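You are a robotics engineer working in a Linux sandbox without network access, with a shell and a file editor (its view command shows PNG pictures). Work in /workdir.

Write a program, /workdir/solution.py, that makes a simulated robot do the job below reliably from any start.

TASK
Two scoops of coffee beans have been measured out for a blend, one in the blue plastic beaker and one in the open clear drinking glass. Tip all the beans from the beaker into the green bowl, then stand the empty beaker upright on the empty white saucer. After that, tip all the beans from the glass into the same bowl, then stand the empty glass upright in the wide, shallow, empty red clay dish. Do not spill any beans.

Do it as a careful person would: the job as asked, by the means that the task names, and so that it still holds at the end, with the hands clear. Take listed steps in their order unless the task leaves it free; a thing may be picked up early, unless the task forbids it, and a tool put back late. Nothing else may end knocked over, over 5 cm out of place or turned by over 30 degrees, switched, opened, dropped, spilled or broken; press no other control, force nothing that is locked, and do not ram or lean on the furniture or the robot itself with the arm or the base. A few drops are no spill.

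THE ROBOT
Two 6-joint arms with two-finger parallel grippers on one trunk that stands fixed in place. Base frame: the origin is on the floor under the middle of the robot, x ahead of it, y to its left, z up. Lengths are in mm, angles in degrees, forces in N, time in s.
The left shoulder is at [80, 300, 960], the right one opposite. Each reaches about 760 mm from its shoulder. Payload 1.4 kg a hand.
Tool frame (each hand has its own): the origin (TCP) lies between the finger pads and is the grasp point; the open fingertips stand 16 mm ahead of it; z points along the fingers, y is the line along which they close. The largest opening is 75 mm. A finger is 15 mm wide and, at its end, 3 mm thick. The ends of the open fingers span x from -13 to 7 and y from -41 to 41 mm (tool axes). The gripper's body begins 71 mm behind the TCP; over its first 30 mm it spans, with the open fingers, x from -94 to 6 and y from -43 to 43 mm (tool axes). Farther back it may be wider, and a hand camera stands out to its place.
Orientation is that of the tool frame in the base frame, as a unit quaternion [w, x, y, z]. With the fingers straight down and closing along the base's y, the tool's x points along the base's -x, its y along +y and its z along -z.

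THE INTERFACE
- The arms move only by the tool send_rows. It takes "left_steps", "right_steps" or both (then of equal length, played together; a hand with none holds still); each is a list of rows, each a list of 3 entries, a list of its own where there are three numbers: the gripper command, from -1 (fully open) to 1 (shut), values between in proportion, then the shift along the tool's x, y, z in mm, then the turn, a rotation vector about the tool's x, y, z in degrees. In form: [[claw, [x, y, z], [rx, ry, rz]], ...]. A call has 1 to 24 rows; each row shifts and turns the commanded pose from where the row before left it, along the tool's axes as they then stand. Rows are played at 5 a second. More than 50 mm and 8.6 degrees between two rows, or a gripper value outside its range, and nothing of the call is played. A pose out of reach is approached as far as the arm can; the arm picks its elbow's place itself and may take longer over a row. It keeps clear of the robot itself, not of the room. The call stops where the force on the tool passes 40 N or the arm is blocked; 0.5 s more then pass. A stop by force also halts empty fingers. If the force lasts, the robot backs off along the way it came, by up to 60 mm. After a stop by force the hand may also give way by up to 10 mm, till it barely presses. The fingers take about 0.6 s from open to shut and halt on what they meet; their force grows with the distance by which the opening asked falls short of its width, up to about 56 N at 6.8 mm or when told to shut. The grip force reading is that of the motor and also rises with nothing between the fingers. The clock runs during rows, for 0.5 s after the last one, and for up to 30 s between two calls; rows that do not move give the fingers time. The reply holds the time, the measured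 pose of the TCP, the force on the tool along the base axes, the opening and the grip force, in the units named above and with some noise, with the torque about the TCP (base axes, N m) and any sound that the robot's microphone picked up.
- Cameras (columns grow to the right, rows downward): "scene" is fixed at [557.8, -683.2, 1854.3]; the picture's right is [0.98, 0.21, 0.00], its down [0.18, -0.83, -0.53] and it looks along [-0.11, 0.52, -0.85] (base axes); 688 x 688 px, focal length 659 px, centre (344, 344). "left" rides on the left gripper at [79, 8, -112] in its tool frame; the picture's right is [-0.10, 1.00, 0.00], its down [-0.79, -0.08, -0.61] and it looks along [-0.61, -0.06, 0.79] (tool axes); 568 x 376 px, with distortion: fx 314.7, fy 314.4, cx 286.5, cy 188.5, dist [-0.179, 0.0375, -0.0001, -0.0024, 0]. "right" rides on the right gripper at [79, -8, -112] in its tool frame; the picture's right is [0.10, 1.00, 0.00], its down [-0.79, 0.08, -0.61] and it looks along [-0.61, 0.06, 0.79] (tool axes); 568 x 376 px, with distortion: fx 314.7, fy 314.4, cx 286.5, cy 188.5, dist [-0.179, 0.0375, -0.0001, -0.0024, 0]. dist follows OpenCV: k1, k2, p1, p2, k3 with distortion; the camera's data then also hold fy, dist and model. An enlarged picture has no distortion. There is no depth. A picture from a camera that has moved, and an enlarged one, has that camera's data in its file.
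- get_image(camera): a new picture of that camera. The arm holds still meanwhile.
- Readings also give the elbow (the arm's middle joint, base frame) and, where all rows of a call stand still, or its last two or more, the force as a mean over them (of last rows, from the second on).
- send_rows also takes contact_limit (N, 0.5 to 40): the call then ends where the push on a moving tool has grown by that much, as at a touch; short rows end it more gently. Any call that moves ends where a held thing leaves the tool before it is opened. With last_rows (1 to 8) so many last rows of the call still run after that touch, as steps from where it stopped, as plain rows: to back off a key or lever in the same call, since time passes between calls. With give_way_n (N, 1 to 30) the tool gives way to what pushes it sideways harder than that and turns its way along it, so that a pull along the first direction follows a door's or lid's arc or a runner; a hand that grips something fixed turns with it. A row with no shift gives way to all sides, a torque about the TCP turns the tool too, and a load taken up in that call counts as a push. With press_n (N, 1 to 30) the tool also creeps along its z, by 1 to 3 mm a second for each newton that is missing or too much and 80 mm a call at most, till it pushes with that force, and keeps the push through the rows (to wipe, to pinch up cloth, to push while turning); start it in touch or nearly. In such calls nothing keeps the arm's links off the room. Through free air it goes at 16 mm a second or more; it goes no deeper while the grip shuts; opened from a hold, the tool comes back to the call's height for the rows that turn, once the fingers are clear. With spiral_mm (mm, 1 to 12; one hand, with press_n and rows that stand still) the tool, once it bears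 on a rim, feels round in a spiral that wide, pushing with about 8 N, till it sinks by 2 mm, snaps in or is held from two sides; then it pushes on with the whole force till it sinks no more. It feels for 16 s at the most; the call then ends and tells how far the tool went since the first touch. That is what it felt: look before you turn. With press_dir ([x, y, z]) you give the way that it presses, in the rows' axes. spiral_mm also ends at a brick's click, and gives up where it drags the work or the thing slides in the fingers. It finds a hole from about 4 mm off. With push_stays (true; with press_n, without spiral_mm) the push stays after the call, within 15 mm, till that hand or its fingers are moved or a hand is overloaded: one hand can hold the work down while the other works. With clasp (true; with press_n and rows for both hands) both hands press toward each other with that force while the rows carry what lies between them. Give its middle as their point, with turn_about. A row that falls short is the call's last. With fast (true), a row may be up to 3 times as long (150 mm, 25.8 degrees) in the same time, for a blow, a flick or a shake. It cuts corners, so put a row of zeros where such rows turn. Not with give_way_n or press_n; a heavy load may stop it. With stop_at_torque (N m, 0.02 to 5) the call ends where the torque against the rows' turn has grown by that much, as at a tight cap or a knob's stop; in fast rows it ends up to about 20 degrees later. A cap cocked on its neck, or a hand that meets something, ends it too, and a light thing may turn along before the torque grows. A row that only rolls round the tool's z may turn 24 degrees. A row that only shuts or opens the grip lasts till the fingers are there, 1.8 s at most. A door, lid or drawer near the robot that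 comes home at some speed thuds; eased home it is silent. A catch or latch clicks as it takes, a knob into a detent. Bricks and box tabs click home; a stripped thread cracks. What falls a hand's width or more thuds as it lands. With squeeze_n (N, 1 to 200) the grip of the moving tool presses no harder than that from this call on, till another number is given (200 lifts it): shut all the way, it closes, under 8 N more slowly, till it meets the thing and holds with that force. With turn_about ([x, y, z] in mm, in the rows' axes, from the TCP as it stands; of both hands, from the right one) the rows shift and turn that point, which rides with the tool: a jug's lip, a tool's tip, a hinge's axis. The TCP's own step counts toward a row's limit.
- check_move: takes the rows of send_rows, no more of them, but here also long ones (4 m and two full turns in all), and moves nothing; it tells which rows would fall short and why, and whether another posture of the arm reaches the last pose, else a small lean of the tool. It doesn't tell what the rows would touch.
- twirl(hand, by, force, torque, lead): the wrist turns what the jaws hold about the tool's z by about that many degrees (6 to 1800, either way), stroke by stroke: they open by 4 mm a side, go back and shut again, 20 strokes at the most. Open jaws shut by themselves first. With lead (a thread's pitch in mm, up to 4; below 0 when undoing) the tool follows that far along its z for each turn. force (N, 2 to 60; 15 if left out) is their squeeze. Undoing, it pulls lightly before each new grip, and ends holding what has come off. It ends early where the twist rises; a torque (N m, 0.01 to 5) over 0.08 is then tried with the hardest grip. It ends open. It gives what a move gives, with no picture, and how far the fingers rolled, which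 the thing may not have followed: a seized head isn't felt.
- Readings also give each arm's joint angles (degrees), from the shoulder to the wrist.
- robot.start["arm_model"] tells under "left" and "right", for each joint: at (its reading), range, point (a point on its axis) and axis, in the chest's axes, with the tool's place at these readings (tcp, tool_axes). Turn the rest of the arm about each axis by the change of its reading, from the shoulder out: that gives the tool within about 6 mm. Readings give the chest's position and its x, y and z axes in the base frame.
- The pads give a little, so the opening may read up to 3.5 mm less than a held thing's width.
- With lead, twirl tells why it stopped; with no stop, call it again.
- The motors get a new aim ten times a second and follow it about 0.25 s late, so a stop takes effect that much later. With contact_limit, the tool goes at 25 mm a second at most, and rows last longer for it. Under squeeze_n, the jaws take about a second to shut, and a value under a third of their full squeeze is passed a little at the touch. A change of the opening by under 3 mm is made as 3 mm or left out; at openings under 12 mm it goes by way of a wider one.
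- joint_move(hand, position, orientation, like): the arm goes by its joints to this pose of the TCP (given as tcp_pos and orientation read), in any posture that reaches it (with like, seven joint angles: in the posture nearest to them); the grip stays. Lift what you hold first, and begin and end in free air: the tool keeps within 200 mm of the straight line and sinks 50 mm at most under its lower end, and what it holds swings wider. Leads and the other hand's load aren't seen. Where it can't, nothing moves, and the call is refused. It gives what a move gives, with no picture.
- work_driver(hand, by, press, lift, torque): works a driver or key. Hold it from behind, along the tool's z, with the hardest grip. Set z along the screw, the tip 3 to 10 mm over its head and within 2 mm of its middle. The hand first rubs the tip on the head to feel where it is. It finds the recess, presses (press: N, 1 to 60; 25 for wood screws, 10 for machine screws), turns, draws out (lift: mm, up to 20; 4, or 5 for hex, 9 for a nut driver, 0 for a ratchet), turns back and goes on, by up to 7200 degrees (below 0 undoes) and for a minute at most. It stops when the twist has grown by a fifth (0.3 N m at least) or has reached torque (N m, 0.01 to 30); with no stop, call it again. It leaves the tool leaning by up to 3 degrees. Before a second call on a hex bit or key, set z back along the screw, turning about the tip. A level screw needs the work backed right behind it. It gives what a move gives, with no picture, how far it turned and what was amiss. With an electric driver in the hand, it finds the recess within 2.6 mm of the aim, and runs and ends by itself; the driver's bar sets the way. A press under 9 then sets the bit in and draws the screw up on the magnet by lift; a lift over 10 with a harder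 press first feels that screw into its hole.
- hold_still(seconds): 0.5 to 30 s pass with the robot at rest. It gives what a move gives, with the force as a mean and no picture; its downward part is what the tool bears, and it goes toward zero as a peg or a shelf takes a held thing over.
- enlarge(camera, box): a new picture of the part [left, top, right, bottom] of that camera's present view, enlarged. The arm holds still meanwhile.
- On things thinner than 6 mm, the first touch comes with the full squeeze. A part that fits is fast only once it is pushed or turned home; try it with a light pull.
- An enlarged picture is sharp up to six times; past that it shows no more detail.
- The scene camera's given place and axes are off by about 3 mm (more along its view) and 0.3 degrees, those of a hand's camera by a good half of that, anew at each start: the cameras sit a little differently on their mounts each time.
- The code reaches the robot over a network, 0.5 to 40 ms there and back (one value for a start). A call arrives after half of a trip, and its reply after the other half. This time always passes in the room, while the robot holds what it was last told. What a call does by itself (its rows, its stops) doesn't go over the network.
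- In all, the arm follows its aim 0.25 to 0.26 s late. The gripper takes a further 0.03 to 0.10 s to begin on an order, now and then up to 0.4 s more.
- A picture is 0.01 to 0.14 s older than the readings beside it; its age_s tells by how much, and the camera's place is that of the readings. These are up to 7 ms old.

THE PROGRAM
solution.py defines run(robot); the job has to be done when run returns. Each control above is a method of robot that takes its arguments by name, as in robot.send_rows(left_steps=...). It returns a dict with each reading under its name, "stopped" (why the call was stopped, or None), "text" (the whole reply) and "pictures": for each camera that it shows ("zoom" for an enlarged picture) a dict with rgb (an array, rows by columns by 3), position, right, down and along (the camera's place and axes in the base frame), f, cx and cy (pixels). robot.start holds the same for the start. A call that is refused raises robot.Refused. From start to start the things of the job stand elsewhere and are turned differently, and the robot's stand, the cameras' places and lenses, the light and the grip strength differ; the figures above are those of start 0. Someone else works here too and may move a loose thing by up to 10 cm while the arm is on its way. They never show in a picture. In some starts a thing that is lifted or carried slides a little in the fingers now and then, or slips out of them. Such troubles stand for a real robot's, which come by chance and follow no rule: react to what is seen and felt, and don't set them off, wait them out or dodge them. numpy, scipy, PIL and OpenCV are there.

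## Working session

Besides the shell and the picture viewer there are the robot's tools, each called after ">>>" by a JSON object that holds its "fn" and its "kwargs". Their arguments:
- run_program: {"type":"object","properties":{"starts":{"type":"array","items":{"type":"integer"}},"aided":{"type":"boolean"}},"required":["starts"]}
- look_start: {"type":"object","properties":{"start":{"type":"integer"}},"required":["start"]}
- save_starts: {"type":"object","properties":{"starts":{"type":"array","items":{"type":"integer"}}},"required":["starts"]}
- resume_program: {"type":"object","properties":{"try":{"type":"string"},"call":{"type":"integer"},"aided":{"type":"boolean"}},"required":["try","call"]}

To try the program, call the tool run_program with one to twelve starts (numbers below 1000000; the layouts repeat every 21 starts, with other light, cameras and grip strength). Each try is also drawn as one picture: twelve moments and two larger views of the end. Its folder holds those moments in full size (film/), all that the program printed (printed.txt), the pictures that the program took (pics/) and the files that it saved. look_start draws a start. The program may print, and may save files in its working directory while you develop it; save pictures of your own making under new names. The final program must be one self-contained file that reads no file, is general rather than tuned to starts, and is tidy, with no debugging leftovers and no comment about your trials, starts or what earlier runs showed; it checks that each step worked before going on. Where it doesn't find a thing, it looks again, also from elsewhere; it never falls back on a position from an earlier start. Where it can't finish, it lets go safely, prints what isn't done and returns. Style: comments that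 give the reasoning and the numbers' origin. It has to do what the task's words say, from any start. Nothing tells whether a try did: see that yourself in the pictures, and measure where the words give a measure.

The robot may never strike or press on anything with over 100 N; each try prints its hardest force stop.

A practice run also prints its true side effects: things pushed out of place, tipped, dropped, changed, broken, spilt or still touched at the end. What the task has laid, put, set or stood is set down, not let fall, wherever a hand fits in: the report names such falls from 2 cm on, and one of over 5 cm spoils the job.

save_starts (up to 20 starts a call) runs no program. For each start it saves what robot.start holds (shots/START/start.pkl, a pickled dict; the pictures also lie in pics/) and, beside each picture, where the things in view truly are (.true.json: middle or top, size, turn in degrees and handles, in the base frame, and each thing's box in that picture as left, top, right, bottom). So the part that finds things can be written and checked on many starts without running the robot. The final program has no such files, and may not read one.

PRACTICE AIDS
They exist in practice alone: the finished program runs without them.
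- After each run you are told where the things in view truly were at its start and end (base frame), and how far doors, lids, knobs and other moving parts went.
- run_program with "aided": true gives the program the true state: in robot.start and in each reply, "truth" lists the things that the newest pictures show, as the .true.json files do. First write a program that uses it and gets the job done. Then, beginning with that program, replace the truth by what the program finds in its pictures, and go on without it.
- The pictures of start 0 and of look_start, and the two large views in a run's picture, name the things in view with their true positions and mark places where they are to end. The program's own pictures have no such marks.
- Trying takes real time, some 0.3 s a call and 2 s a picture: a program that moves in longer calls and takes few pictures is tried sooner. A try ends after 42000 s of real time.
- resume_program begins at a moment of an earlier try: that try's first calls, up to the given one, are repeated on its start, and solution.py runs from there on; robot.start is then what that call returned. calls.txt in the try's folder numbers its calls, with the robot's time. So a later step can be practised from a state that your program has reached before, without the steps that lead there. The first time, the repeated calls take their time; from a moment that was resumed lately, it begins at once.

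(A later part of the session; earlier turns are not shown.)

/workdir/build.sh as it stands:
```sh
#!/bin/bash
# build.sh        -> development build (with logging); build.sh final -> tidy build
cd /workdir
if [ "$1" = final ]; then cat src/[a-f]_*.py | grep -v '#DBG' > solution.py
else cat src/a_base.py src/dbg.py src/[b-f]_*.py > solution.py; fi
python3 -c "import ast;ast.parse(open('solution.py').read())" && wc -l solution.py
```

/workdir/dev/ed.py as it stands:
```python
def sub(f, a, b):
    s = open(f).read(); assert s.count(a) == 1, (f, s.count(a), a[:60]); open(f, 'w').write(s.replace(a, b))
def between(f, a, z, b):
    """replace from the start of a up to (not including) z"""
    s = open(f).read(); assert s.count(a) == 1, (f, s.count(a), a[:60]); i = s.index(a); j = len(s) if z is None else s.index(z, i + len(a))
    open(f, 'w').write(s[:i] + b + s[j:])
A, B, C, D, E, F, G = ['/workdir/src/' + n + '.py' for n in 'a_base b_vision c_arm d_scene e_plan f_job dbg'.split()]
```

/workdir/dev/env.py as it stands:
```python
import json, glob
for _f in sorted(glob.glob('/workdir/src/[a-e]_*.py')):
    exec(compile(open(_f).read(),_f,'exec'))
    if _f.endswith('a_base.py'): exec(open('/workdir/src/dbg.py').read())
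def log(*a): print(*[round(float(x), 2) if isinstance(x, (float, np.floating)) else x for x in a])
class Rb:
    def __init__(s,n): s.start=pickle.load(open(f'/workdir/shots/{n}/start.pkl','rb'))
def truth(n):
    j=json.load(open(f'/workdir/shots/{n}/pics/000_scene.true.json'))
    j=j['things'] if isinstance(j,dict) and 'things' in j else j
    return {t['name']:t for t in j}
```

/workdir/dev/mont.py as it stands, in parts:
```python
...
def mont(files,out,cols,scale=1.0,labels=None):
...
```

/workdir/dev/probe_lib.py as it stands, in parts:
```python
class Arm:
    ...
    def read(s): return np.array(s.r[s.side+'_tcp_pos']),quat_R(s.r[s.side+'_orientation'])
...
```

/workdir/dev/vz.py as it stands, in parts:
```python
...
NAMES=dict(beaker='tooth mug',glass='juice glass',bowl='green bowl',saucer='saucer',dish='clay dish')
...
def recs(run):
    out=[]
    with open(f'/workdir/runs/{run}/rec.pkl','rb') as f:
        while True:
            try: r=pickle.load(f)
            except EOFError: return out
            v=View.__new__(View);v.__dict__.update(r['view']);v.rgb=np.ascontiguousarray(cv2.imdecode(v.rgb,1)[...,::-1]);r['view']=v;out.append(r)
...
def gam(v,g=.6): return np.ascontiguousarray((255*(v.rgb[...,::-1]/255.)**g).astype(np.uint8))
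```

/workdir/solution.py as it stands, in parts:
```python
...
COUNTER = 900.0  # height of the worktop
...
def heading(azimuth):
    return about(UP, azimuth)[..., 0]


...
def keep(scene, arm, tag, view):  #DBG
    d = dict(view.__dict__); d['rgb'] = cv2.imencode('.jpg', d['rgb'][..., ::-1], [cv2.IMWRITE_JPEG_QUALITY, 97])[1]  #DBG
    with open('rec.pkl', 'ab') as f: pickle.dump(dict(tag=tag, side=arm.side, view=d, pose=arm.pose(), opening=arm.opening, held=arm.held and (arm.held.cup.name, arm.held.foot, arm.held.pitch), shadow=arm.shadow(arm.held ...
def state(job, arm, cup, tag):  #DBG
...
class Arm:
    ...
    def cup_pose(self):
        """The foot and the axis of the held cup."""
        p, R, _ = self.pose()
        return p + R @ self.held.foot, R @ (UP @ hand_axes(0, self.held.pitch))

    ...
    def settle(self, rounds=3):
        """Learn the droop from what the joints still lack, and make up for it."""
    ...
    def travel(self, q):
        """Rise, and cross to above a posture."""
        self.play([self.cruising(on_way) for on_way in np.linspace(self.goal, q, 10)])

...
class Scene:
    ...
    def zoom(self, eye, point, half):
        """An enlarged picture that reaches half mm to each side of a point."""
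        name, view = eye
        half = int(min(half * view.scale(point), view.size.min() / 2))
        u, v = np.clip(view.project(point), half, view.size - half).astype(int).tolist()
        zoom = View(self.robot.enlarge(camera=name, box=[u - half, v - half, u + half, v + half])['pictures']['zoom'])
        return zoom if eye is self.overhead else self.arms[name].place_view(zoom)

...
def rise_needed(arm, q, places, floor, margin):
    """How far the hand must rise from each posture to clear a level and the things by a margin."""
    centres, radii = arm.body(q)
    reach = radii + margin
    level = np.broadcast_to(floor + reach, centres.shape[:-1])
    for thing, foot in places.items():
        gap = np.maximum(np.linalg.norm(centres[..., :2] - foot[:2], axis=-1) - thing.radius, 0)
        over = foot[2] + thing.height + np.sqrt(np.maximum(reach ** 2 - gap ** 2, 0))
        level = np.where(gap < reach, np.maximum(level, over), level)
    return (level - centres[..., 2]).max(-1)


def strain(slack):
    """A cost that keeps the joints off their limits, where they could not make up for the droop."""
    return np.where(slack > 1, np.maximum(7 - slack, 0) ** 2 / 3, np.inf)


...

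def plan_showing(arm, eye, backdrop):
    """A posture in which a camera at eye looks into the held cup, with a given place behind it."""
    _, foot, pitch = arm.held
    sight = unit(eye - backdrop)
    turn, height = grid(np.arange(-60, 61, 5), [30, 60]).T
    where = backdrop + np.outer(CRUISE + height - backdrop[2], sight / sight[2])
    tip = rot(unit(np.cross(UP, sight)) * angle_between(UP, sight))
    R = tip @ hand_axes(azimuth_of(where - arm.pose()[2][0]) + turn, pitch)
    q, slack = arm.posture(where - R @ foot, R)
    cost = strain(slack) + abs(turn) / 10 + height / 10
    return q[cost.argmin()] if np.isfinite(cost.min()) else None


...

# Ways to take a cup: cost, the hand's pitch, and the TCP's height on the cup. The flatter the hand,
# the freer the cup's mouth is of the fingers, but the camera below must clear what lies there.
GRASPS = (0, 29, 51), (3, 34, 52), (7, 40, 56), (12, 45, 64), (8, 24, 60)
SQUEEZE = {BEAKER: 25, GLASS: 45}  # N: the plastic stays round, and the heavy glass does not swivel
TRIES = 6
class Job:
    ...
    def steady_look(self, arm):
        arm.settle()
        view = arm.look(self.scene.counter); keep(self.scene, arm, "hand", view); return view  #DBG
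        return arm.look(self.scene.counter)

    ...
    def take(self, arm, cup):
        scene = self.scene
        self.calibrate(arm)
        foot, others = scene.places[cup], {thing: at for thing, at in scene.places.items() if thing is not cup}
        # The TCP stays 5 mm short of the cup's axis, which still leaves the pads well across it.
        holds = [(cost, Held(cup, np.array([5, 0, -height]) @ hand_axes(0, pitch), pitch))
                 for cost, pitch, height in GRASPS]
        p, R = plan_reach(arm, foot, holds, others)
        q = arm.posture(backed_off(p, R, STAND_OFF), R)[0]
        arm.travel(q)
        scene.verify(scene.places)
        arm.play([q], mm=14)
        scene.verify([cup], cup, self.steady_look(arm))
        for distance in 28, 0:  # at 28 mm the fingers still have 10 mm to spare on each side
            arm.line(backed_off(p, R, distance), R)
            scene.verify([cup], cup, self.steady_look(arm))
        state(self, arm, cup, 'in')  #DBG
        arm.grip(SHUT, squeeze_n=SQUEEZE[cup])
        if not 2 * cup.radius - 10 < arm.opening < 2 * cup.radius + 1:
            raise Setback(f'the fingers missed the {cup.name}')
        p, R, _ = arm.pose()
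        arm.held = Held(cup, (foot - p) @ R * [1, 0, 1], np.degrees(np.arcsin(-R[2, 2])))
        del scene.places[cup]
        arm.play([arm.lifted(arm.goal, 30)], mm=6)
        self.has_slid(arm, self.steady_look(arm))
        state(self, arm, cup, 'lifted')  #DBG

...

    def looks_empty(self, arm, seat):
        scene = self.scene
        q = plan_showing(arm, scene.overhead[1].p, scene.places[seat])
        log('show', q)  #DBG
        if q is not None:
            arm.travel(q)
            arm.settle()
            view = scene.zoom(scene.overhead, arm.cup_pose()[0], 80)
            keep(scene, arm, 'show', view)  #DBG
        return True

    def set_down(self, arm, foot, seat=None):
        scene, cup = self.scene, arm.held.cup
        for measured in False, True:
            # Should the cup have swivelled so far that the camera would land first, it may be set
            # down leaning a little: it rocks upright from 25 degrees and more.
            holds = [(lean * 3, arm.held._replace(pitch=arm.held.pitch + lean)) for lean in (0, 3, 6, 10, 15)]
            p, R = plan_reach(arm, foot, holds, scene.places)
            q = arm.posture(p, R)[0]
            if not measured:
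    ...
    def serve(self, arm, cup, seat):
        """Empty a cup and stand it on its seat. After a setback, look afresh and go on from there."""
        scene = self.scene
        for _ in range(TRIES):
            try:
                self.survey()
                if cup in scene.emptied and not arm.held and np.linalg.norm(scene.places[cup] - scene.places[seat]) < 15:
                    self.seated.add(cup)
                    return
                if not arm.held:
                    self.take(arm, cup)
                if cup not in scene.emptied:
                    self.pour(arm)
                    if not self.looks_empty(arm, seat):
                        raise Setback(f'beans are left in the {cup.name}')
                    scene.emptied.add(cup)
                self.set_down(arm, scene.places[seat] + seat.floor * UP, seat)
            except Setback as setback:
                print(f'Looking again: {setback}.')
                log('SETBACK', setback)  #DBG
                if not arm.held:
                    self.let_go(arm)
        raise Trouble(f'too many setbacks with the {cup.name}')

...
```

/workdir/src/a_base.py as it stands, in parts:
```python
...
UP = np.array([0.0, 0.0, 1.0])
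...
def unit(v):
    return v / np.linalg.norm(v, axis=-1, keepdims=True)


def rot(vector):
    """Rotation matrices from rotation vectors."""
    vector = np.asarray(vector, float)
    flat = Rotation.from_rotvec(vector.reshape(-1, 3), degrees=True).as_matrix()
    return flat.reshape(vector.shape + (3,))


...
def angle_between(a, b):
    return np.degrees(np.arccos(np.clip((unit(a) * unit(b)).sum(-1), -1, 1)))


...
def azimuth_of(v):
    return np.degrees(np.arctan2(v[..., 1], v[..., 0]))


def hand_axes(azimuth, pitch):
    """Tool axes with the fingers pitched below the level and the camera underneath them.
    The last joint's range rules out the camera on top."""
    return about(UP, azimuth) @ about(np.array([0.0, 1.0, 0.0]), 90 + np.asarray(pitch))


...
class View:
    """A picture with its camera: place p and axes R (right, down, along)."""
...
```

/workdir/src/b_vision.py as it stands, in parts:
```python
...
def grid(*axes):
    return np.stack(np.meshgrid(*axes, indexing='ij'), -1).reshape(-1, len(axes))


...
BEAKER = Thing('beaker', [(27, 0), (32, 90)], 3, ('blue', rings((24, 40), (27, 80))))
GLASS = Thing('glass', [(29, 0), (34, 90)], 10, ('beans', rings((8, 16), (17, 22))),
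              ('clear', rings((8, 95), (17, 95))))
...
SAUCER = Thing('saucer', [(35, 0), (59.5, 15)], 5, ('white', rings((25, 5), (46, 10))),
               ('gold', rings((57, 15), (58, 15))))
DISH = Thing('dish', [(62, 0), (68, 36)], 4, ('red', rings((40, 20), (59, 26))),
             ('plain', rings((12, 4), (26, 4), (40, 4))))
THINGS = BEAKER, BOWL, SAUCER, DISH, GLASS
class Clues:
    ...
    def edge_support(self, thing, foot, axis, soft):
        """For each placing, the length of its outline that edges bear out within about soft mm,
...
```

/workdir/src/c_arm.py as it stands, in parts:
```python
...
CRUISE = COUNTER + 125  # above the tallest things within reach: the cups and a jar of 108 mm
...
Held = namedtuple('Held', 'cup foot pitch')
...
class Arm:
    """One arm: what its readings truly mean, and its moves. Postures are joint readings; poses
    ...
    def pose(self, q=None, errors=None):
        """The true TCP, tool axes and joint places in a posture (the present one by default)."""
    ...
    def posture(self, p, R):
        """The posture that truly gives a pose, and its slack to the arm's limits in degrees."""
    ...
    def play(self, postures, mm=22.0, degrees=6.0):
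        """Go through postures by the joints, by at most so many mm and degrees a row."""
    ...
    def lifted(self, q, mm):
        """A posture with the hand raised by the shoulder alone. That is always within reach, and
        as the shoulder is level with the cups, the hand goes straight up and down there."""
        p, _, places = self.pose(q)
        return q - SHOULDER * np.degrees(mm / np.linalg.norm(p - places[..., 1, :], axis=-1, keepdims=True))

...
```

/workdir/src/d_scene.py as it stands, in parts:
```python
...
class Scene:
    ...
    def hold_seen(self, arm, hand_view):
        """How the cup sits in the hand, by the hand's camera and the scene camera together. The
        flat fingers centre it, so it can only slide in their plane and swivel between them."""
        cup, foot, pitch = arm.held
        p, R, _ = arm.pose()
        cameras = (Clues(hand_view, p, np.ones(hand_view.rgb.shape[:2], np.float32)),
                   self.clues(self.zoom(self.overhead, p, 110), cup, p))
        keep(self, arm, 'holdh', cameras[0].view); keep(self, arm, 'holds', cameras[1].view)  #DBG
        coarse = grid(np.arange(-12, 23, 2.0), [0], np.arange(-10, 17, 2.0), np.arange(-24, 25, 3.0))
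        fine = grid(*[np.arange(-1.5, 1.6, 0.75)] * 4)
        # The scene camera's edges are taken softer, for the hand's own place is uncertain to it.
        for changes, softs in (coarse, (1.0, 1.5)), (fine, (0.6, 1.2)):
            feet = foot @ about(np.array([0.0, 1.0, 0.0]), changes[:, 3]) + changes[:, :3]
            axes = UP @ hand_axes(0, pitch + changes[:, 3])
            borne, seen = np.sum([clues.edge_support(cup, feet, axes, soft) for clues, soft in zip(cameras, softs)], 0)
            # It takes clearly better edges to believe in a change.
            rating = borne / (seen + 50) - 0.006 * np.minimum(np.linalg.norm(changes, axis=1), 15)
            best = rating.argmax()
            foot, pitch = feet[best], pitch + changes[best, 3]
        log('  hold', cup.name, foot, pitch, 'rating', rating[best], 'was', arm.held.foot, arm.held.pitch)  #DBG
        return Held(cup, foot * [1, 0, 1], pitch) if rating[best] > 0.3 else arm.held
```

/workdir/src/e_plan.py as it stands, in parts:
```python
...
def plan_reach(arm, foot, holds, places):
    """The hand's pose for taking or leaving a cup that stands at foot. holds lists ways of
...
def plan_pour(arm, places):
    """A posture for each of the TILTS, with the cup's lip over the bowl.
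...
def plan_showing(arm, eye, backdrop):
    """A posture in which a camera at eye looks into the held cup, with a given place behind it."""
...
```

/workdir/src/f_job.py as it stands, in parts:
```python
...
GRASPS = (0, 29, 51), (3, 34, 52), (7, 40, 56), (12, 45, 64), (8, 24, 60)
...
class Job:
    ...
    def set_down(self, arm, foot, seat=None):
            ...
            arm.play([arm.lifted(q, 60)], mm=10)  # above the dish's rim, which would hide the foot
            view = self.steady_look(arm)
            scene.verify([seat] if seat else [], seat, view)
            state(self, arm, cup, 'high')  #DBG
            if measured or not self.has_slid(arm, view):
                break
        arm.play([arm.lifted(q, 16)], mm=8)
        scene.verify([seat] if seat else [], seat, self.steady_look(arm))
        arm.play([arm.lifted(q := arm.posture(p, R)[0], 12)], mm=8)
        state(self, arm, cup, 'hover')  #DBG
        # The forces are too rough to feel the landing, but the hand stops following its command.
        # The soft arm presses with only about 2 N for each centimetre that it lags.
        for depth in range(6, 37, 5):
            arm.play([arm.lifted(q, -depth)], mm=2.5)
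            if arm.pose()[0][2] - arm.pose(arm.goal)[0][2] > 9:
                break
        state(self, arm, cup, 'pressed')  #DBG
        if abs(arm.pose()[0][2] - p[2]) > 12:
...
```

```bash
cd /workdir && cat > /tmp/e2.py <<'E'
exec(open('/workdir/dev/ed.py').read())
sub(D, '''            borne, seen = np.sum([clues.edge_support(cup, feet, axes, soft) for clues, soft in zip(cameras, softs)], 0)
''', '''            borne, seen = np.sum([clues.edge_support(cup, p + feet @ R.T, axes @ R.T, soft)
                                  for clues, soft in zip(cameras, softs)], 0)
''')
sub(F, "        arm.play([arm.lifted(q := arm.posture(p, R)[0], 12)], mm=8)\n", "        q = arm.posture(p, R)[0]  # by the newest calibration\n")
E
python3 /tmp/e2.py && ./build.sh && cat > dev/t19.py <<'E'
exec(open('dev/env.py').read());exec(open('dev/vz.py').read());exec(open('src/f_job.py').read())
L=[]
def log(*a): L.append(a)
def holds(cup): return [(c,Held(cup,np.array([5,0,-h])@hand_axes(0,t),t)) for c,t,h in GRASPS]
def rr(): a=L.pop(); return 'c%.0f t%d p%.0f'%(a[3],round(a[5]),a[7])
for n in (map(int,sys.argv[1:]) if sys.argv[1:] else range(21)):
    T=truth(n);r=Rb(n);P={}
    for th in THINGS:
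        t=T.get(NAMES[th.name]) or truth(n+21).get(NAMES[th.name]) if n+21<40 else T.get(NAMES[th.name])
        if t: P[th]=np.r_[t['centre'][:2],900]
    if len(P)<5: print(n,'missing');continue
    eye=View(r.start['pictures']['scene']).p
    for side,cup,seat in (('left',BEAKER,SAUCER),('right',GLASS,DISH)):
        A=Arm(r,side);c=P.pop(cup);s=f'{n} {side[0]} '
        try:
            p,R=plan_reach(A,c,holds(cup),P);s+=rr();A.goal=A.posture(p,R)[0];A.reading=dict(A.reading);A.reading[side+'_opening']=62
            A.held=Held(cup,(c-p)@R,np.degrees(np.arcsin(-R[2,2])));t=time.time();q=plan_pour(A,P);t=time.time()-t;a=L.pop();s+=' | c%d to %d %s %s'%(a[1],a[3],a[7],a[9])
            s+=' | show %s'%(plan_showing(A,eye,P[seat]) is not None)
            plan_reach(A,P[seat]+seat.floor*UP,[(0,A.held)],P);s+=' | '+rr()
        except Trouble as e: s+=' !!! '+str(e)
        P[cup]=P[seat]+seat.floor*UP;print(s)
print(t)
E
python3 dev/t19.py
```

```text
1106 solution.py
0 l c0 t0 p29 | c42 to 135 spout 40,35,25,25,25 rise 58,14,19,31,52 | show False | c0 t0 p29
0 r c0 t0 p29 | c31 to 135 spout 25,30,25,25,30 rise 59,14,17,29,54 | show True | c6 t0 p29
1 l c0 t0 p29 | c55 to 125 spout -55,-45,-35,-35,-30 rise 59,17,28,39,45 | show True | c0 t0 p29
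1 r c2 t10 p29 | c37 to 135 spout 35,35,30,30,30 rise 59,13,22,33,54 | show True | c6 t0 p29
2 l c2 t-20 p29 | c45 to 130 spout -50,-40,-30,-25,-25 rise 59,15,24,31,46 | show True | c0 t0 p29
2 r c0 t0 p29 | c42 to 135 spout 50,40,30,25,35 rise 58,13,22,29,57 | show True | c6 t0 p29
3 l c0 t0 p29 | c75 to 120 spout -70,-55,-45,-45,-50 rise 65,20,36,46,54 | show True | c0 t0 p29
3 r c0 t0 p29 | c43 to 135 spout -50,-40,-30,-25,-35 rise 58,13,22,29,57 | show True | c6 t0 p29
4 l c0 t0 p29 | c62 to 125 spout -60,-50,-45,-45,-45 rise 59,18,36,46,56 | show False | c0 t0 p29
4 r c0 t0 p29 | c76 to 120 spout 70,55,50,55,55 rise 68,18,37,51,56 | show False | c6 t0 p29
5 l c0 t0 p29 | c83 to 120 spout -70,-55,-50,-55,-50 rise 65,20,39,53,54 | show False | c0 t0 p29
5 r c0 t0 p29 | c44 to 135 spout -50,-40,-30,-25,-35 rise 58,13,22,29,57 | show False | c6 t0 p29
6 l c0 t0 p29 | c47 to 130 spout -50,-40,-30,-25,-25 rise 59,15,24,31,46 | show False | c0 t0 p29
6 r c0 t0 p29 | c53 to 135 spout 50,45,35,35,40 rise 58,15,26,37,60 | show False | c6 t0 p29
7 l c0 t0 p29 | c60 to 130 spout -60,-50,-40,-40,-40 rise 59,18,32,43,57 | show False | c0 t0 p29
7 r c0 t0 p29 | c61 to 125 spout 60,50,45,45,45 rise 59,16,34,44,54 | show False | c6 t0 p29
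8 l c0 t0 p29 | c62 to 125 spout -60,-50,-40,-45,-45 rise 59,18,32,46,56 | show True | c0 t0 p29
8 r c0 t0 p29 | c54 to 135 spout 55,45,35,35,35 rise 59,15,26,37,57 | show False | c6 t0 p29
9 l c2 t-10 p29 | c60 to 130 spout -60,-50,-40,-40,-40 rise 59,18,32,43,57 | show False | c0 t0 p29
9 r c0 t0 p29 | c53 to 135 spout 50,45,35,35,40 rise 58,15,26,37,60 | show False | c6 t0 p29
10 l c0 t0 p29 | c63 to 125 spout -65,-50,-45,-45,-45 rise 64,18,36,46,56 | show False | c0 t0 p29
10 r c0 t0 p29 | c43 to 135 spout 50,40,30,25,35 rise 58,13,22,29,57 | show False | c6 t0 p29
11 l c0 t0 p29 | c45 to 135 spout -50,-40,-30,-25,-35 rise 59,15,23,31,59 | show True | c0 t0 p29
11 r c0 t0 p29 | c53 to 135 spout -55,-45,-35,-35,-35 rise 59,15,26,37,57 | show True | c6 t0 p29
12 l c0 t0 p29 | c56 to 125 spout -55,-45,-35,-35,-30 rise 59,17,28,39,45 | show False | c0 t0 p29
12 r c0 t0 p29 | c38 to 135 spout 35,35,25,25,30 rise 59,13,17,29,54 | show False | c6 t0 p29
13 l c0 t0 p29 | c50 to 130 spout -50,-40,-30,-30,-25 rise 59,15,23,35,46 | show True | c0 t0 p29
13 r c0 t0 p29 | c47 to 130 spout -50,-40,-30,-25,-25 rise 58,13,21,29,44 | show True | c6 t0 p29
14 l c0 t0 p29 | c60 to 130 spout -60,-50,-40,-40,-40 rise 59,18,32,43,57 | show True | c0 t0 p29
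14 r c0 t0 p29 | c38 to 135 spout 35,35,35,35,30 rise 59,13,26,37,54 | show True | c6 t0 p29
15 l c0 t0 p29 | c42 to 135 spout -40,-35,-25,-25,-25 rise 58,14,19,31,52 | show False | c0 t0 p29
15 r c0 t0 p29 | c36 to 135 spout 35,35,25,25,30 rise 59,13,17,29,54 | show False | c6 t0 p29
16 l c0 t0 p29 | c63 to 125 spout -60,-50,-45,-45,-45 rise 59,18,36,46,56 | show True | c0 t0 p29
16 r c0 t0 p29 | c73 to 120 spout 70,55,45,45,50 rise 65,18,34,44,53 | show True | c6 t0 p29
17 l c2 t15 p29 | c37 to 135 spout 35,35,30,30,30 rise 59,14,23,35,56 | show False | c0 t0 p29
17 r c0 t0 p29 | c30 to 135 spout -40,-35,-25,-25,-25 rise 58,13,17,29,51 | show True | c6 t0 p29
18 l c0 t0 p29 | c74 to 120 spout -70,-55,-45,-45,-50 rise 65,20,36,46,54 | show True | c0 t0 p29
18 r c0 t0 p29 | c81 to 120 spout 70,55,50,55,50 rise 65,18,37,51,53 | show True | c6 t0 p29
19 l c0 t0 p29 | c108 to 115 spout -80,-65,-60,-60,-60 rise 68,26,46,55,55 | show True | c0 t0 p29
19 r c0 t0 p29 | c61 to 125 spout -60,-50,-40,-45,-45 rise 59,16,30,44,54 | show True | c6 t0 p29
20 l c0 t0 p29 | c42 to 135 spout 40,35,25,25,25 rise 58,14,19,31,52 | show True | c0 t0 p29
20 r c0 t0 p29 | c40 to 135 spout 40,40,30,30,25 rise 58,13,22,33,50 | show True | c6 t0 p29
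1.773972511291504
```

```bash
cd /workdir && sed -e 's/^L=\[\]/L=[];GRASPS=eval(__import__("os").environ["GR"])/' dev/t19.py > /tmp/t19b.py && for g in "((0,24,60),)" "((0,26,55),)" "((0,33,44),)"; do echo $g; GR=$g python3 /tmp/t19b.py 4 5 18 19 | cut -c1-100; done
cat > /tmp/t.py <<'E'
exec(open('dev/env.py').read());exec(open('dev/vz.py').read())
n=4;T=truth(n);r=Rb(n);eye=View(r.start['pictures']['scene']).p;print(eye)
for side,nm in ('left','saucer'),('right','clay dish'):
    arm=Arm(r,side);pitch=29;foot=np.array([5,0,-51])@hand_axes(0,29);backdrop=np.r_[T[nm]['centre'][:2],900];print(arm.chain.low,arm.chain.high)
    sight = unit(eye - backdrop)
    turn, height = grid(np.arange(-60, 61, 30), [30]).T
    where = backdrop + np.outer(CRUISE + height - backdrop[2], sight / sight[2])
    tip = rot(unit(np.cross(UP, sight)) * angle_between(UP, sight))
    R = tip @ hand_axes(azimuth_of(where - arm.pose()[2][0]) + turn, pitch)
    q, slack = arm.posture(where - R @ foot, R);print(where[0]);print(np.c_[turn,q,slack])
print(np.array([View(Rb(n).start['pictures']['scene']).p for n in range(0,40,2)]).round().T)
E
python3 /tmp/t.py
```

```text
((0,24,60),)
4 l c2 t0 p24 | c57 to 125 spout -60,-50,-40,-40,-40 rise 59,17,27,40,49 | show False | c0 t0 p24
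4 r c2 t0 p24 | c68 to 120 spout 65,55,50,50,50 rise 59,17,34,46,52 | show False | c0 t0 p24
5 l c2 t0 p24 | c70 to 120 spout -65,-55,-50,-50,-50 rise 59,19,36,48,53 | show False | c0 t0 p24
5 r c2 t0 p24 | c35 to 135 spout 45,40,30,25,25 rise 58,13,16,25,50 | show False | c0 t0 p24
18 l c2 t0 p24 | c68 to 120 spout -65,-55,-50,-50,-50 rise 59,19,36,48,53 | show True | c0 t0 p24
18 r c2 t0 p24 | c69 to 120 spout 65,55,50,50,50 rise 59,17,34,46,51 | show True | c0 t0 p24
19 l c2 t0 p24 | c93 to 120 spout -80,-60,-55,-60,-55 rise 68,20,40,55,57 | show True | c0 t0 p24
19 r c2 t0 p24 | c55 to 130 spout 55,50,40,45,55 rise 59,15,24,42,66 | show True | c0 t0 p24
1.7526624202728271
((0,26,55),)
4 l c2 t0 p26 | c59 to 125 spout -60,-50,-45,-45,-45 rise 59,18,33,44,55 | show False | c0 t0 p26
4 r c2 t0 p26 | c71 to 120 spout 70,55,50,50,50 rise 65,17,35,46,51 | show False | c2 t0 p26
5 l c2 t0 p26 | c74 to 120 spout -65,-55,-50,-50,-50 rise 59,19,37,48,53 | show False | c0 t0 p26
5 r c2 t0 p26 | c37 to 135 spout 45,40,30,25,30 rise 58,13,18,26,53 | show False | c2 t0 p26
18 l c2 t0 p26 | c71 to 120 spout -65,-55,-50,-50,-50 rise 59,19,37,48,53 | show True | c0 t0 p26
18 r c2 t0 p26 | c73 to 120 spout 70,55,50,50,50 rise 65,17,35,46,51 | show True | c2 t0 p26
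19 l c2 t0 p26 | c102 to 115 spout 70,60,55,60,60 rise 58,20,40,55,55 | show True | c0 t0 p26
19 r c2 t0 p26 | c54 to 130 spout 55,50,40,45,50 rise 59,16,27,42,61 | show True | c2 t0 p26
1.8018755912780762
((0,33,44),)
4 l c0 t0 p33 | c72 to 120 spout -65,-50,-45,-45,-45 rise 64,22,39,48,52 | show False | c0 t0 p33
4 r c0 t0 p33 | c81 to 120 spout 75,60,50,50,50 rise 69,26,40,49,53 | show False !!! the hand has no
5 l c0 t0 p33 | c95 to 120 spout -80,-60,-50,-55,-55 rise 68,28,42,53,57 | show False | c0 t0 p33
5 r c0 t0 p33 | c43 to 135 spout 50,40,30,25,25 rise 58,14,26,32,51 | show False !!! the hand has no
18 l c0 t0 p33 | c80 to 120 spout -70,-55,-45,-50,-50 rise 68,25,39,51,55 | show True | c0 t0 p33
18 r c0 t0 p33 | c89 to 120 spout -80,-60,-50,-50,-55 rise 65,26,40,49,56 | show True !!! the hand h
19 l c0 t0 p33 | c111 to 135 spout -90,-70,-75,-80,-80 rise 74,32,53,62,93 | show True | c0 t0 p33
19 r c0 t0 p33 | c68 to 120 spout 65,50,45,45,40 rise 64,20,37,46,47 | show True !!! the hand has no
1.7171423435211182
[1278.1  121.8 1633.2]
[-148.  -88.    2.  -88.    2. -118.] [173. 118. 175.  88. 178. 118.]
[ 736.3  301.  1055. ]
[[-60.   -5.   64.4  13.7 110.2  54.1 -52.1 -22.2]
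 [-30.   -1.3  60.9  13.7  93.6  75.  -25.2  -5.7]
 [  0.    4.   60.3  13.7  87.1 101.9  -5.   -5.7]
 [ 30.    8.8  62.6  13.7  90.  129.6  16.4  -5.7]
 [ 60.   11.6  67.7  13.7 112.4 151.6  54.4 -24.4]]
[-148.  -88.    2.  -88.    2. -118.] [173. 118. 175.  88. 178. 118.]
[ 760.7 -188.  1055. ]
[[-60.   20.9  69.1  13.7 111.7 154.4  53.8 -23.7]
 [-30.   18.3  64.2  13.7  88.4 132.1  14.7  -5.7]
 [  0.   13.7  61.8  13.7  86.2 104.5  -6.3  -5.7]
 [ 30.    8.8  62.1  13.7  93.1  77.8 -25.9  -5.7]
 [ 60.    5.1  65.3  13.7 109.4  56.9 -51.6 -21.4]]
[[  558.    65.  1278.   991.   729.   938.   635.    44.   649.   101.   339.   -58.    33.  1244.  1181.   663.   604.    97.   458.   862.]
 [ -683.   501.   122.   189.   576.  -777. -1108.  -667.  -532.  -486.  -856.  -492. -1373.  -224.   278.  -814.  -608.  -572.  -620.  -734.]
 [ 1854.  1833.  1633.  1861.  1758.  1581.  1918.  1692.  1807.  1764.  1651.  1682.  2163.  1674.  1596.  1621.  1771.  1782.  1842.  2153.]]
```

```bash
cd /workdir && cat > dev/show.py <<'E'
exec(open('dev/env.py').read());exec(open('dev/vz.py').read())
# show.py tag cols size run...
tags=sys.argv[1].split(',');ims=[];labs=[];sz=int(sys.argv[3])
for run in sys.argv[4:]:
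    for i,r in enumerate(recs(run)):
        if r['tag'] in tags:
            im=gam(r['view'],.8);k=sz/im.shape[1];ims.append(cv2.resize(im,None,fx=k,fy=k,interpolation=cv2.INTER_AREA));labs.append(f"{run[9:]} {i} {r['tag']}")
mont(ims,'pics/show.png',int(sys.argv[2]),labels=labs)
E
python3 dev/show.py show 4 400 007_start4 007_start19
```

```text
(no output)
```

View /workdir/pics/show.png

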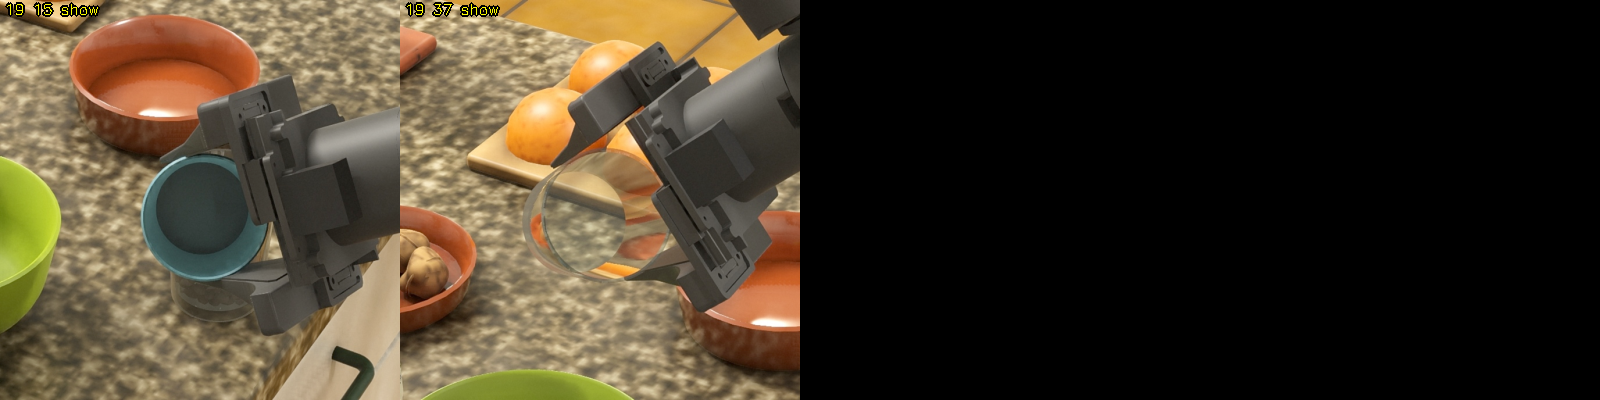

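```bash
cd /workdir && cat > /tmp/e3.py <<'E'
exec(open('/workdir/dev/ed.py').read())
between(E, 'def plan_showing', None, '''def plan_showing(arm, eye):
    """A posture over the counter in which a camera at eye looks down the held cup's axis."""
    _, foot, pitch = arm.held
    base = arm.pose()[2][0] * [1, 1, 0]
    turn, inward, reach = grid(np.arange(-80, 81, 10), [0, 20, 40], np.arange(300, 541, 40)).T
    azimuth = -np.sign(base[1]) * inward
    where = base + reach[:, None] * heading(azimuth) + (CRUISE + 30) * UP
    sight = unit(eye - where)
    R = rot(unit(np.cross(UP, sight)) * angle_between(UP, sight)[:, None]) @ hand_axes(azimuth + turn, pitch)
    q, slack = arm.posture(where - R @ foot, R)
    # The elbow and the wrist must stay out of the line of sight, and granite is the best backdrop.
    clear = np.linalg.norm(np.cross(arm.pose(q)[2][:, 2:] - where[:, None], sight[:, None]), axis=-1).min(1)
    backdrop = where - sight * (CRUISE + 30 - COUNTER) / sight[:, 2:]
    cost = (strain(slack - 3) + np.maximum(130 - clear, 0) / 3 + np.maximum(abs(backdrop[:, 0] - 560) - 120, 0) / 10
            + np.linalg.norm(q - arm.goal, axis=1) / 30)
    log('  show', cost.min(), turn[cost.argmin()], inward[cost.argmin()], reach[cost.argmin()], clear[cost.argmin()], backdrop[cost.argmin()])  #DBG
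    return q[cost.argmin()] if np.isfinite(cost.min()) else None
''')
sub(E, '''        gap = np.maximum(np.linalg.norm(centres[..., :2] - foot[:2], axis=-1) - thing.radius, 0)
''', '''        gap = np.linalg.norm(centres[..., :2] - foot[:2], axis=-1) - thing.radius
        gap = abs(gap) if thing is DISH else np.maximum(gap, 0)  # the fingers may dip into the dish
''')
between(F, '    def looks_empty', '    def set_down', '''    def looks_empty(self, arm):
        scene = self.scene
        q = plan_showing(arm, scene.overhead[1].p)
        if q is not None:
            for swing in -2, 0, 2:
                arm.travel(q + [swing, 0, 0, 0, 0, 0])
                view = scene.zoom(scene.overhead, arm.cup_pose()[0], 70)
                keep(scene, arm, 'show', view)  #DBG
        return True

''')
sub(F, 'self.looks_empty(arm, seat)', 'self.looks_empty(arm)')
between(F, '# Ways to take a cup', 'SQUEEZE =', '''# Ways to take a cup: cost, the hand's pitch, and the TCP's height on the cup. A flat hand pours
# farthest, but its camera must clear what lies below. The cups widen toward the rim, so the fingers
# bear above the TCP; the heavy glass is taken low, lest it hang from its rim and swivel.
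GRASPS = {BEAKER: ((0, 24, 62), (3, 29, 58), (6, 34, 60), (10, 42, 66)),
          GLASS: ((0, 29, 51), (3, 34, 52), (7, 40, 56), (12, 45, 64))}
''')
sub(F, 'for cost, pitch, height in GRASPS]', 'for cost, pitch, height in GRASPS[cup]]')
E
python3 /tmp/e3.py && ./build.sh && cat > /tmp/t.py <<'E'
exec(open('dev/env.py').read());exec(open('dev/vz.py').read())
L=[]
def log(*a): L.append(a)
for n in range(40):
    r=Rb(n);eye=View(r.start['pictures']['scene']).p
    for side,q in ('left',[34,40,60,11,92,50]),('right',[17,40,55,30,84,-50]):
        arm=Arm(r,side);arm.goal=np.array(q,float);arm.held=Held(GLASS,np.array([5,0,-51])@hand_axes(0,29),29);plan_showing(arm,eye)
print(np.array([[a[1],a[5],a[6][0]] for a in L]).round().astype(int).T)
E
python3 /tmp/t.py | tr -s ' '; cat >> solution.py <<'E'

def pour(self, arm):
    scene, cup = self.scene, arm.held.cup
    path = plan_pour(arm, scene.places)
    for n in 7, 8, 9:
        arm.travel(path[0]); arm.settle(1)
        arm.play(path[:3], mm=12, degrees=4)
        if n == 7: self.steady_look(arm)
        for q in path[3:n]:
            arm.play([q], mm=6, degrees=1.5); arm.settle(1)
        state(self, arm, cup, 'tilt')
        arm.play(arm.lifted(path[:n][::-1], 15), mm=14, degrees=5)
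        self.looks_empty(arm)
    old_pour(self, arm)
old_pour = Job.pour; Job.pour = pour
E
```

```text
1114 solution.py
[[ 14 13 14 15 13 12 12 12 -9223372036854775808 -9223372036854775808 15
 20 23 19 26 27 12 12 -9223372036854775808 -9223372036854775808 14 14
 13 12 14 14 13 12 14 15 12 12 13
 13 14 14 14 15 13 12 14 15 14 14
 14 14 14 13 14 15 12 12 -9223372036854775808 39 12
 12 30 -9223372036854775808 12 12 14 14 14 14 14 13
 14 14 14 15 14 15 13 14 14 14 14
 13 14 15]
 [ 98 98 98 98 98 98 98 98 76 98 98
 98 98 98 98 98 98 98 64 96 98 98
 98 98 98 98 98 98 98 98 98 98 98
 98 98 98 98 98 98 98 98 98 98 98
 98 98 98 98 98 98 98 98 80 98 98
 98 98 98 98 98 98 98 98 98 98 98
 98 98 98 98 98 98 98 98 98 98 98
 98 98 98]
 [ 524 608 496 634 668 668 598 636 114 114 430
 375 338 382 316 308 532 572 75 75 449 458
 678 572 467 594 638 638 578 636 504 495 460
 590 561 649 555 669 677 677 627 668 470 480
 605 605 575 575 500 679 526 566 139 204 538
 577 271 125 543 583 445 583 472 599 468 599
 568 568 554 659 546 650 589 628 528 616 563
 517 528 634]]/tmp/t.py:8: RuntimeWarning: invalid value encountered in cast
  print(np.array([[a[1],a[5],a[6][0]] for a in L]).round().astype(int).T)
```

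```bash
cd /workdir && tail -16 solution.py > /tmp/partial.py && cat > /tmp/e4.py <<'E'
exec(open('/workdir/dev/ed.py').read())
sub(E, '[0, 20, 40], np.arange(300, 541, 40)', 'np.arange(0, 61, 15), np.arange(300, 581, 40)')
sub(E, '[2][:, 2:] - where', '[2][:, 2:4] - where')
sub(E, 'np.maximum(130 - clear, 0) / 3', 'np.maximum(100 - clear, 0) / 2')
sub(E, 'strain(slack - 3)', 'strain(slack - 1)')
E
python3 /tmp/e4.py && ./build.sh && cat /tmp/partial.py >> solution.py && sed -i 's/^print(np.array(\[\[a.*/print(np.array([[i\/\/2,*a[1:6],a[6][0]] for i,a in enumerate(L) if a[1]>6]))/' /tmp/t.py && python3 /tmp/t.py; head -3 /tmp/partial.py
```

```text
1114 solution.py
[[  4.   34.9 -30.   45.  460.  165.9 145.8]
 [  4.   40.2  40.   60.  540.  171.2  75.7]
 [  5.    6.6  20.   30.  500.  182.7 397.8]
 [  6.    9.7 -20.   45.  580.  186.6 370. ]
 [  6.    7.8 -20.    0.  460.  180.4 429.4]
 [  7.   13.3  30.    0.  460.  165.6 367.2]
 [  9.   40.4 -30.   60.  580.  181.6  61.8]
 [  9.   41.4  10.   60.  580.  191.1  61.8]
 [ 26.   44.9 -10.   60.  420.  182.6  26.3]
 [ 26.   23.1  30.   45.  540.  177.2 241.2]
 [ 28.   19.6 -20.   45.  580.  187.1 266.3]
 [ 28.    inf -80.    0.  300.  144.9 124.6]]
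    finish(job)  #DBG

def pour(self, arm):
```

```bash
cd /workdir && sed -i 1d /tmp/partial.py && cat > /tmp/e5.py <<'E'
exec(open('/workdir/dev/ed.py').read())
sub(E, 'turn, inward, reach = grid(np.arange(-80, 81, 10), np.arange(0, 61, 15), np.arange(300, 581, 40)).T', 'turn, inward, reach, askew = grid(np.arange(-60, 61, 10), np.arange(0, 61, 15), np.arange(300, 581, 40), [0, 6, 12]).T')
sub(E, 'angle_between(UP, sight)[:, None]) @', '(angle_between(UP, sight) - askew)[:, None]) @')
sub(E, '+ np.linalg.norm(q - arm.goal, axis=1) / 30)', '+ 3 * askew + np.linalg.norm(q - arm.goal, axis=1) / 30)')
sub(E, "backdrop[cost.argmin()])", "backdrop[cost.argmin()], askew[cost.argmin()])")
E
python3 /tmp/e5.py && ./build.sh && cat /tmp/partial.py >> solution.py && sed -i 's/a\[6\]\[0\]\]/a[6][0],a[7]]/' /tmp/t.py && python3 /tmp/t.py | awk '$3>20 || $4>20' ; tail -19 solution.py | head -7
```

```text
1114 solution.py
[[  4.   34.9 -30.   45.  460.  165.9 145.8   0. ]
 [  4.   40.2  40.   60.  540.  171.2  75.7   0. ]
 [  7.   13.3  30.    0.  460.  165.6 367.2   0. ]
 [  9.   40.4 -30.   60.  580.  181.6  61.8   0. ]
 [  9.   41.4  10.   60.  580.  191.1  61.8   0. ]
 [ 26.   44.9 -10.   60.  420.  182.6  26.3   0. ]
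 [ 26.   23.1  30.   45.  540.  177.2 241.2   0. ]
 [ 28.   63.2 -10.    0.  380.  218.3 227.5  12. ]]
        job.run()
    except Trouble as trouble:
        print(trouble)
    finish(job)  #DBG

def pour(self, arm):
    scene, cup = self.scene, arm.held.cup
```

>>> {"fn": "run_program", "kwargs": {"starts": [4,2], "aided": true}}

```text
start 4: the program ran to its end; ended at 227 s after 182 calls; force stops 0; side effects: tooth mug tipped; tooth mug was dropped, not set down; picture: runs/009_start4/film.png
truly, at the start (base frame, mm): tooth mug middle [502.0, 78.0, 945.0], turned -12.0 degrees; green bowl middle [634.0, 25.0, 938.0], turned 94.0 degrees; saucer middle [591.0, 349.0, 908.0], turned -144.0 degrees; juice glass middle [545.0, -120.0, 945.0], turned -20.0 degrees; clay dish middle [622.0, -271.0, 918.0], turned -30.0 degrees; cutlery top drawer middle [602.0, 350.0, 760.0], slid to 0.0 (shut 0.0, open 270.0); linen top drawer middle [601.0, -260.0, 738.0], slid to 0.0 (shut 0.0, open 270.0); cutlery second drawer middle [602.0, 350.0, 597.0], slid to 0.0 (shut 0.0, open 270.0); sauce bowl middle [770.0, 310.0, 930.0], turned 90.0 degrees; small clay dish middle [760.0, 470.0, 920.0], turned 90.0 degrees; orange half middle [790.0, -440.0, 930.0], turned 90.0 degrees; tomato middle [800.0, 180.0, 928.0], turned 88.0 degrees; linen middle drawer middle [597.0, -260.0, 512.0], slid to -0.0 (shut 0.0, open 270.0); tomato middle [802.0, 121.0, 926.0], turned 93.0 degrees
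truly, at the end (base frame, mm): green bowl middle [634.0, 25.0, 938.0], turned 93.0 degrees; saucer middle [591.0, 349.0, 908.0], turned -144.0 degrees; juice glass middle [545.0, -120.0, 945.0], turned -20.0 degrees; clay dish middle [622.0, -271.0, 918.0], turned -30.0 degrees
truly, parts that move: cutlery top drawer slides from 0 (shut) to 270 (open) mm: 0 at the start, 0 to 0 on the way, 0 at the end; linen top drawer slides from 0 (shut) to 270 (open) mm: 0 at the start, 0 to 0 on the way, 0 at the end; cutlery second drawer slides from 0 (shut) to 270 (open) mm: 0 at the start, 0 to 0 on the way, 0 at the end; linen middle drawer slides from 0 (shut) to 270 (open) mm: -0 at the start, -0 to -0 on the way, -0 at the end; spray bottle trigger turns from 0 (shut) to 20 (open) degrees: -0 at the start, -0 to -0 on the way, -0 at the end; oven temperature dial turns from 0 (shut) to 260 (open) degrees: 0 at the start, 0 to 0 on the way, 0 at the end
Looking again: the beaker slipped out of the fingers.
no upright beaker is to be seen

start 2: the program ran to its end; ended at 505 s after 442 calls; force stops 0; side effects: none; picture: runs/009_start2/film.png
truly, at the start (base frame, mm): tooth mug middle [623.0, 114.0, 945.0], turned -89.0 degrees; green bowl middle [560.0, -12.0, 938.0], turned -176.0 degrees; saucer middle [566.0, 339.0, 908.0], turned -173.0 degrees; juice glass middle [493.0, -197.0, 945.0], turned -66.0 degrees; clay dish middle [581.0, -356.0, 918.0], turned -129.0 degrees; cutlery top drawer middle [602.0, 350.0, 760.0], slid to 0.0 (shut 0.0, open 270.0); linen top drawer middle [601.0, -260.0, 738.0], slid to 0.0 (shut 0.0, open 270.0); cutlery second drawer middle [602.0, 350.0, 597.0], slid to 0.0 (shut 0.0, open 270.0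); sauce bowl middle [770.0, 310.0, 930.0], turned 90.0 degrees; orange half middle [790.0, -440.0, 930.0], turned 90.0 degrees; tomato middle [800.0, 180.0, 928.0], turned 88.0 degrees; linen middle drawer middle [597.0, -260.0, 512.0], slid to -0.0 (shut 0.0, open 270.0); tomato middle [802.0, 121.0, 926.0], turned 93.0 degrees
truly, at the end (base frame, mm): tooth mug middle [565.0, 338.0, 950.0], turned -47.0 degrees; green bowl middle [560.0, -13.0, 938.0], turned -177.0 degrees; saucer middle [566.0, 339.0, 908.0], turned -173.0 degrees; juice glass middle [585.0, -354.0, 949.0], turned -84.0 degrees; clay dish middle [581.0, -356.0, 918.0], turned -129.0 degrees
truly, parts that move: cutlery top drawer slides from 0 (shut) to 270 (open) mm: 0 at the start, 0 to 0 on the way, 0 at the end; linen top drawer slides from 0 (shut) to 270 (open) mm: 0 at the start, 0 to 0 on the way, 0 at the end; cutlery second drawer slides from 0 (shut) to 270 (open) mm: 0 at the start, 0 to 0 on the way, 0 at the end; linen middle drawer slides from 0 (shut) to 270 (open) mm: -0 at the start, -0 to -0 on the way, -0 at the end
Looking again: the beaker slipped out of the fingers.
```

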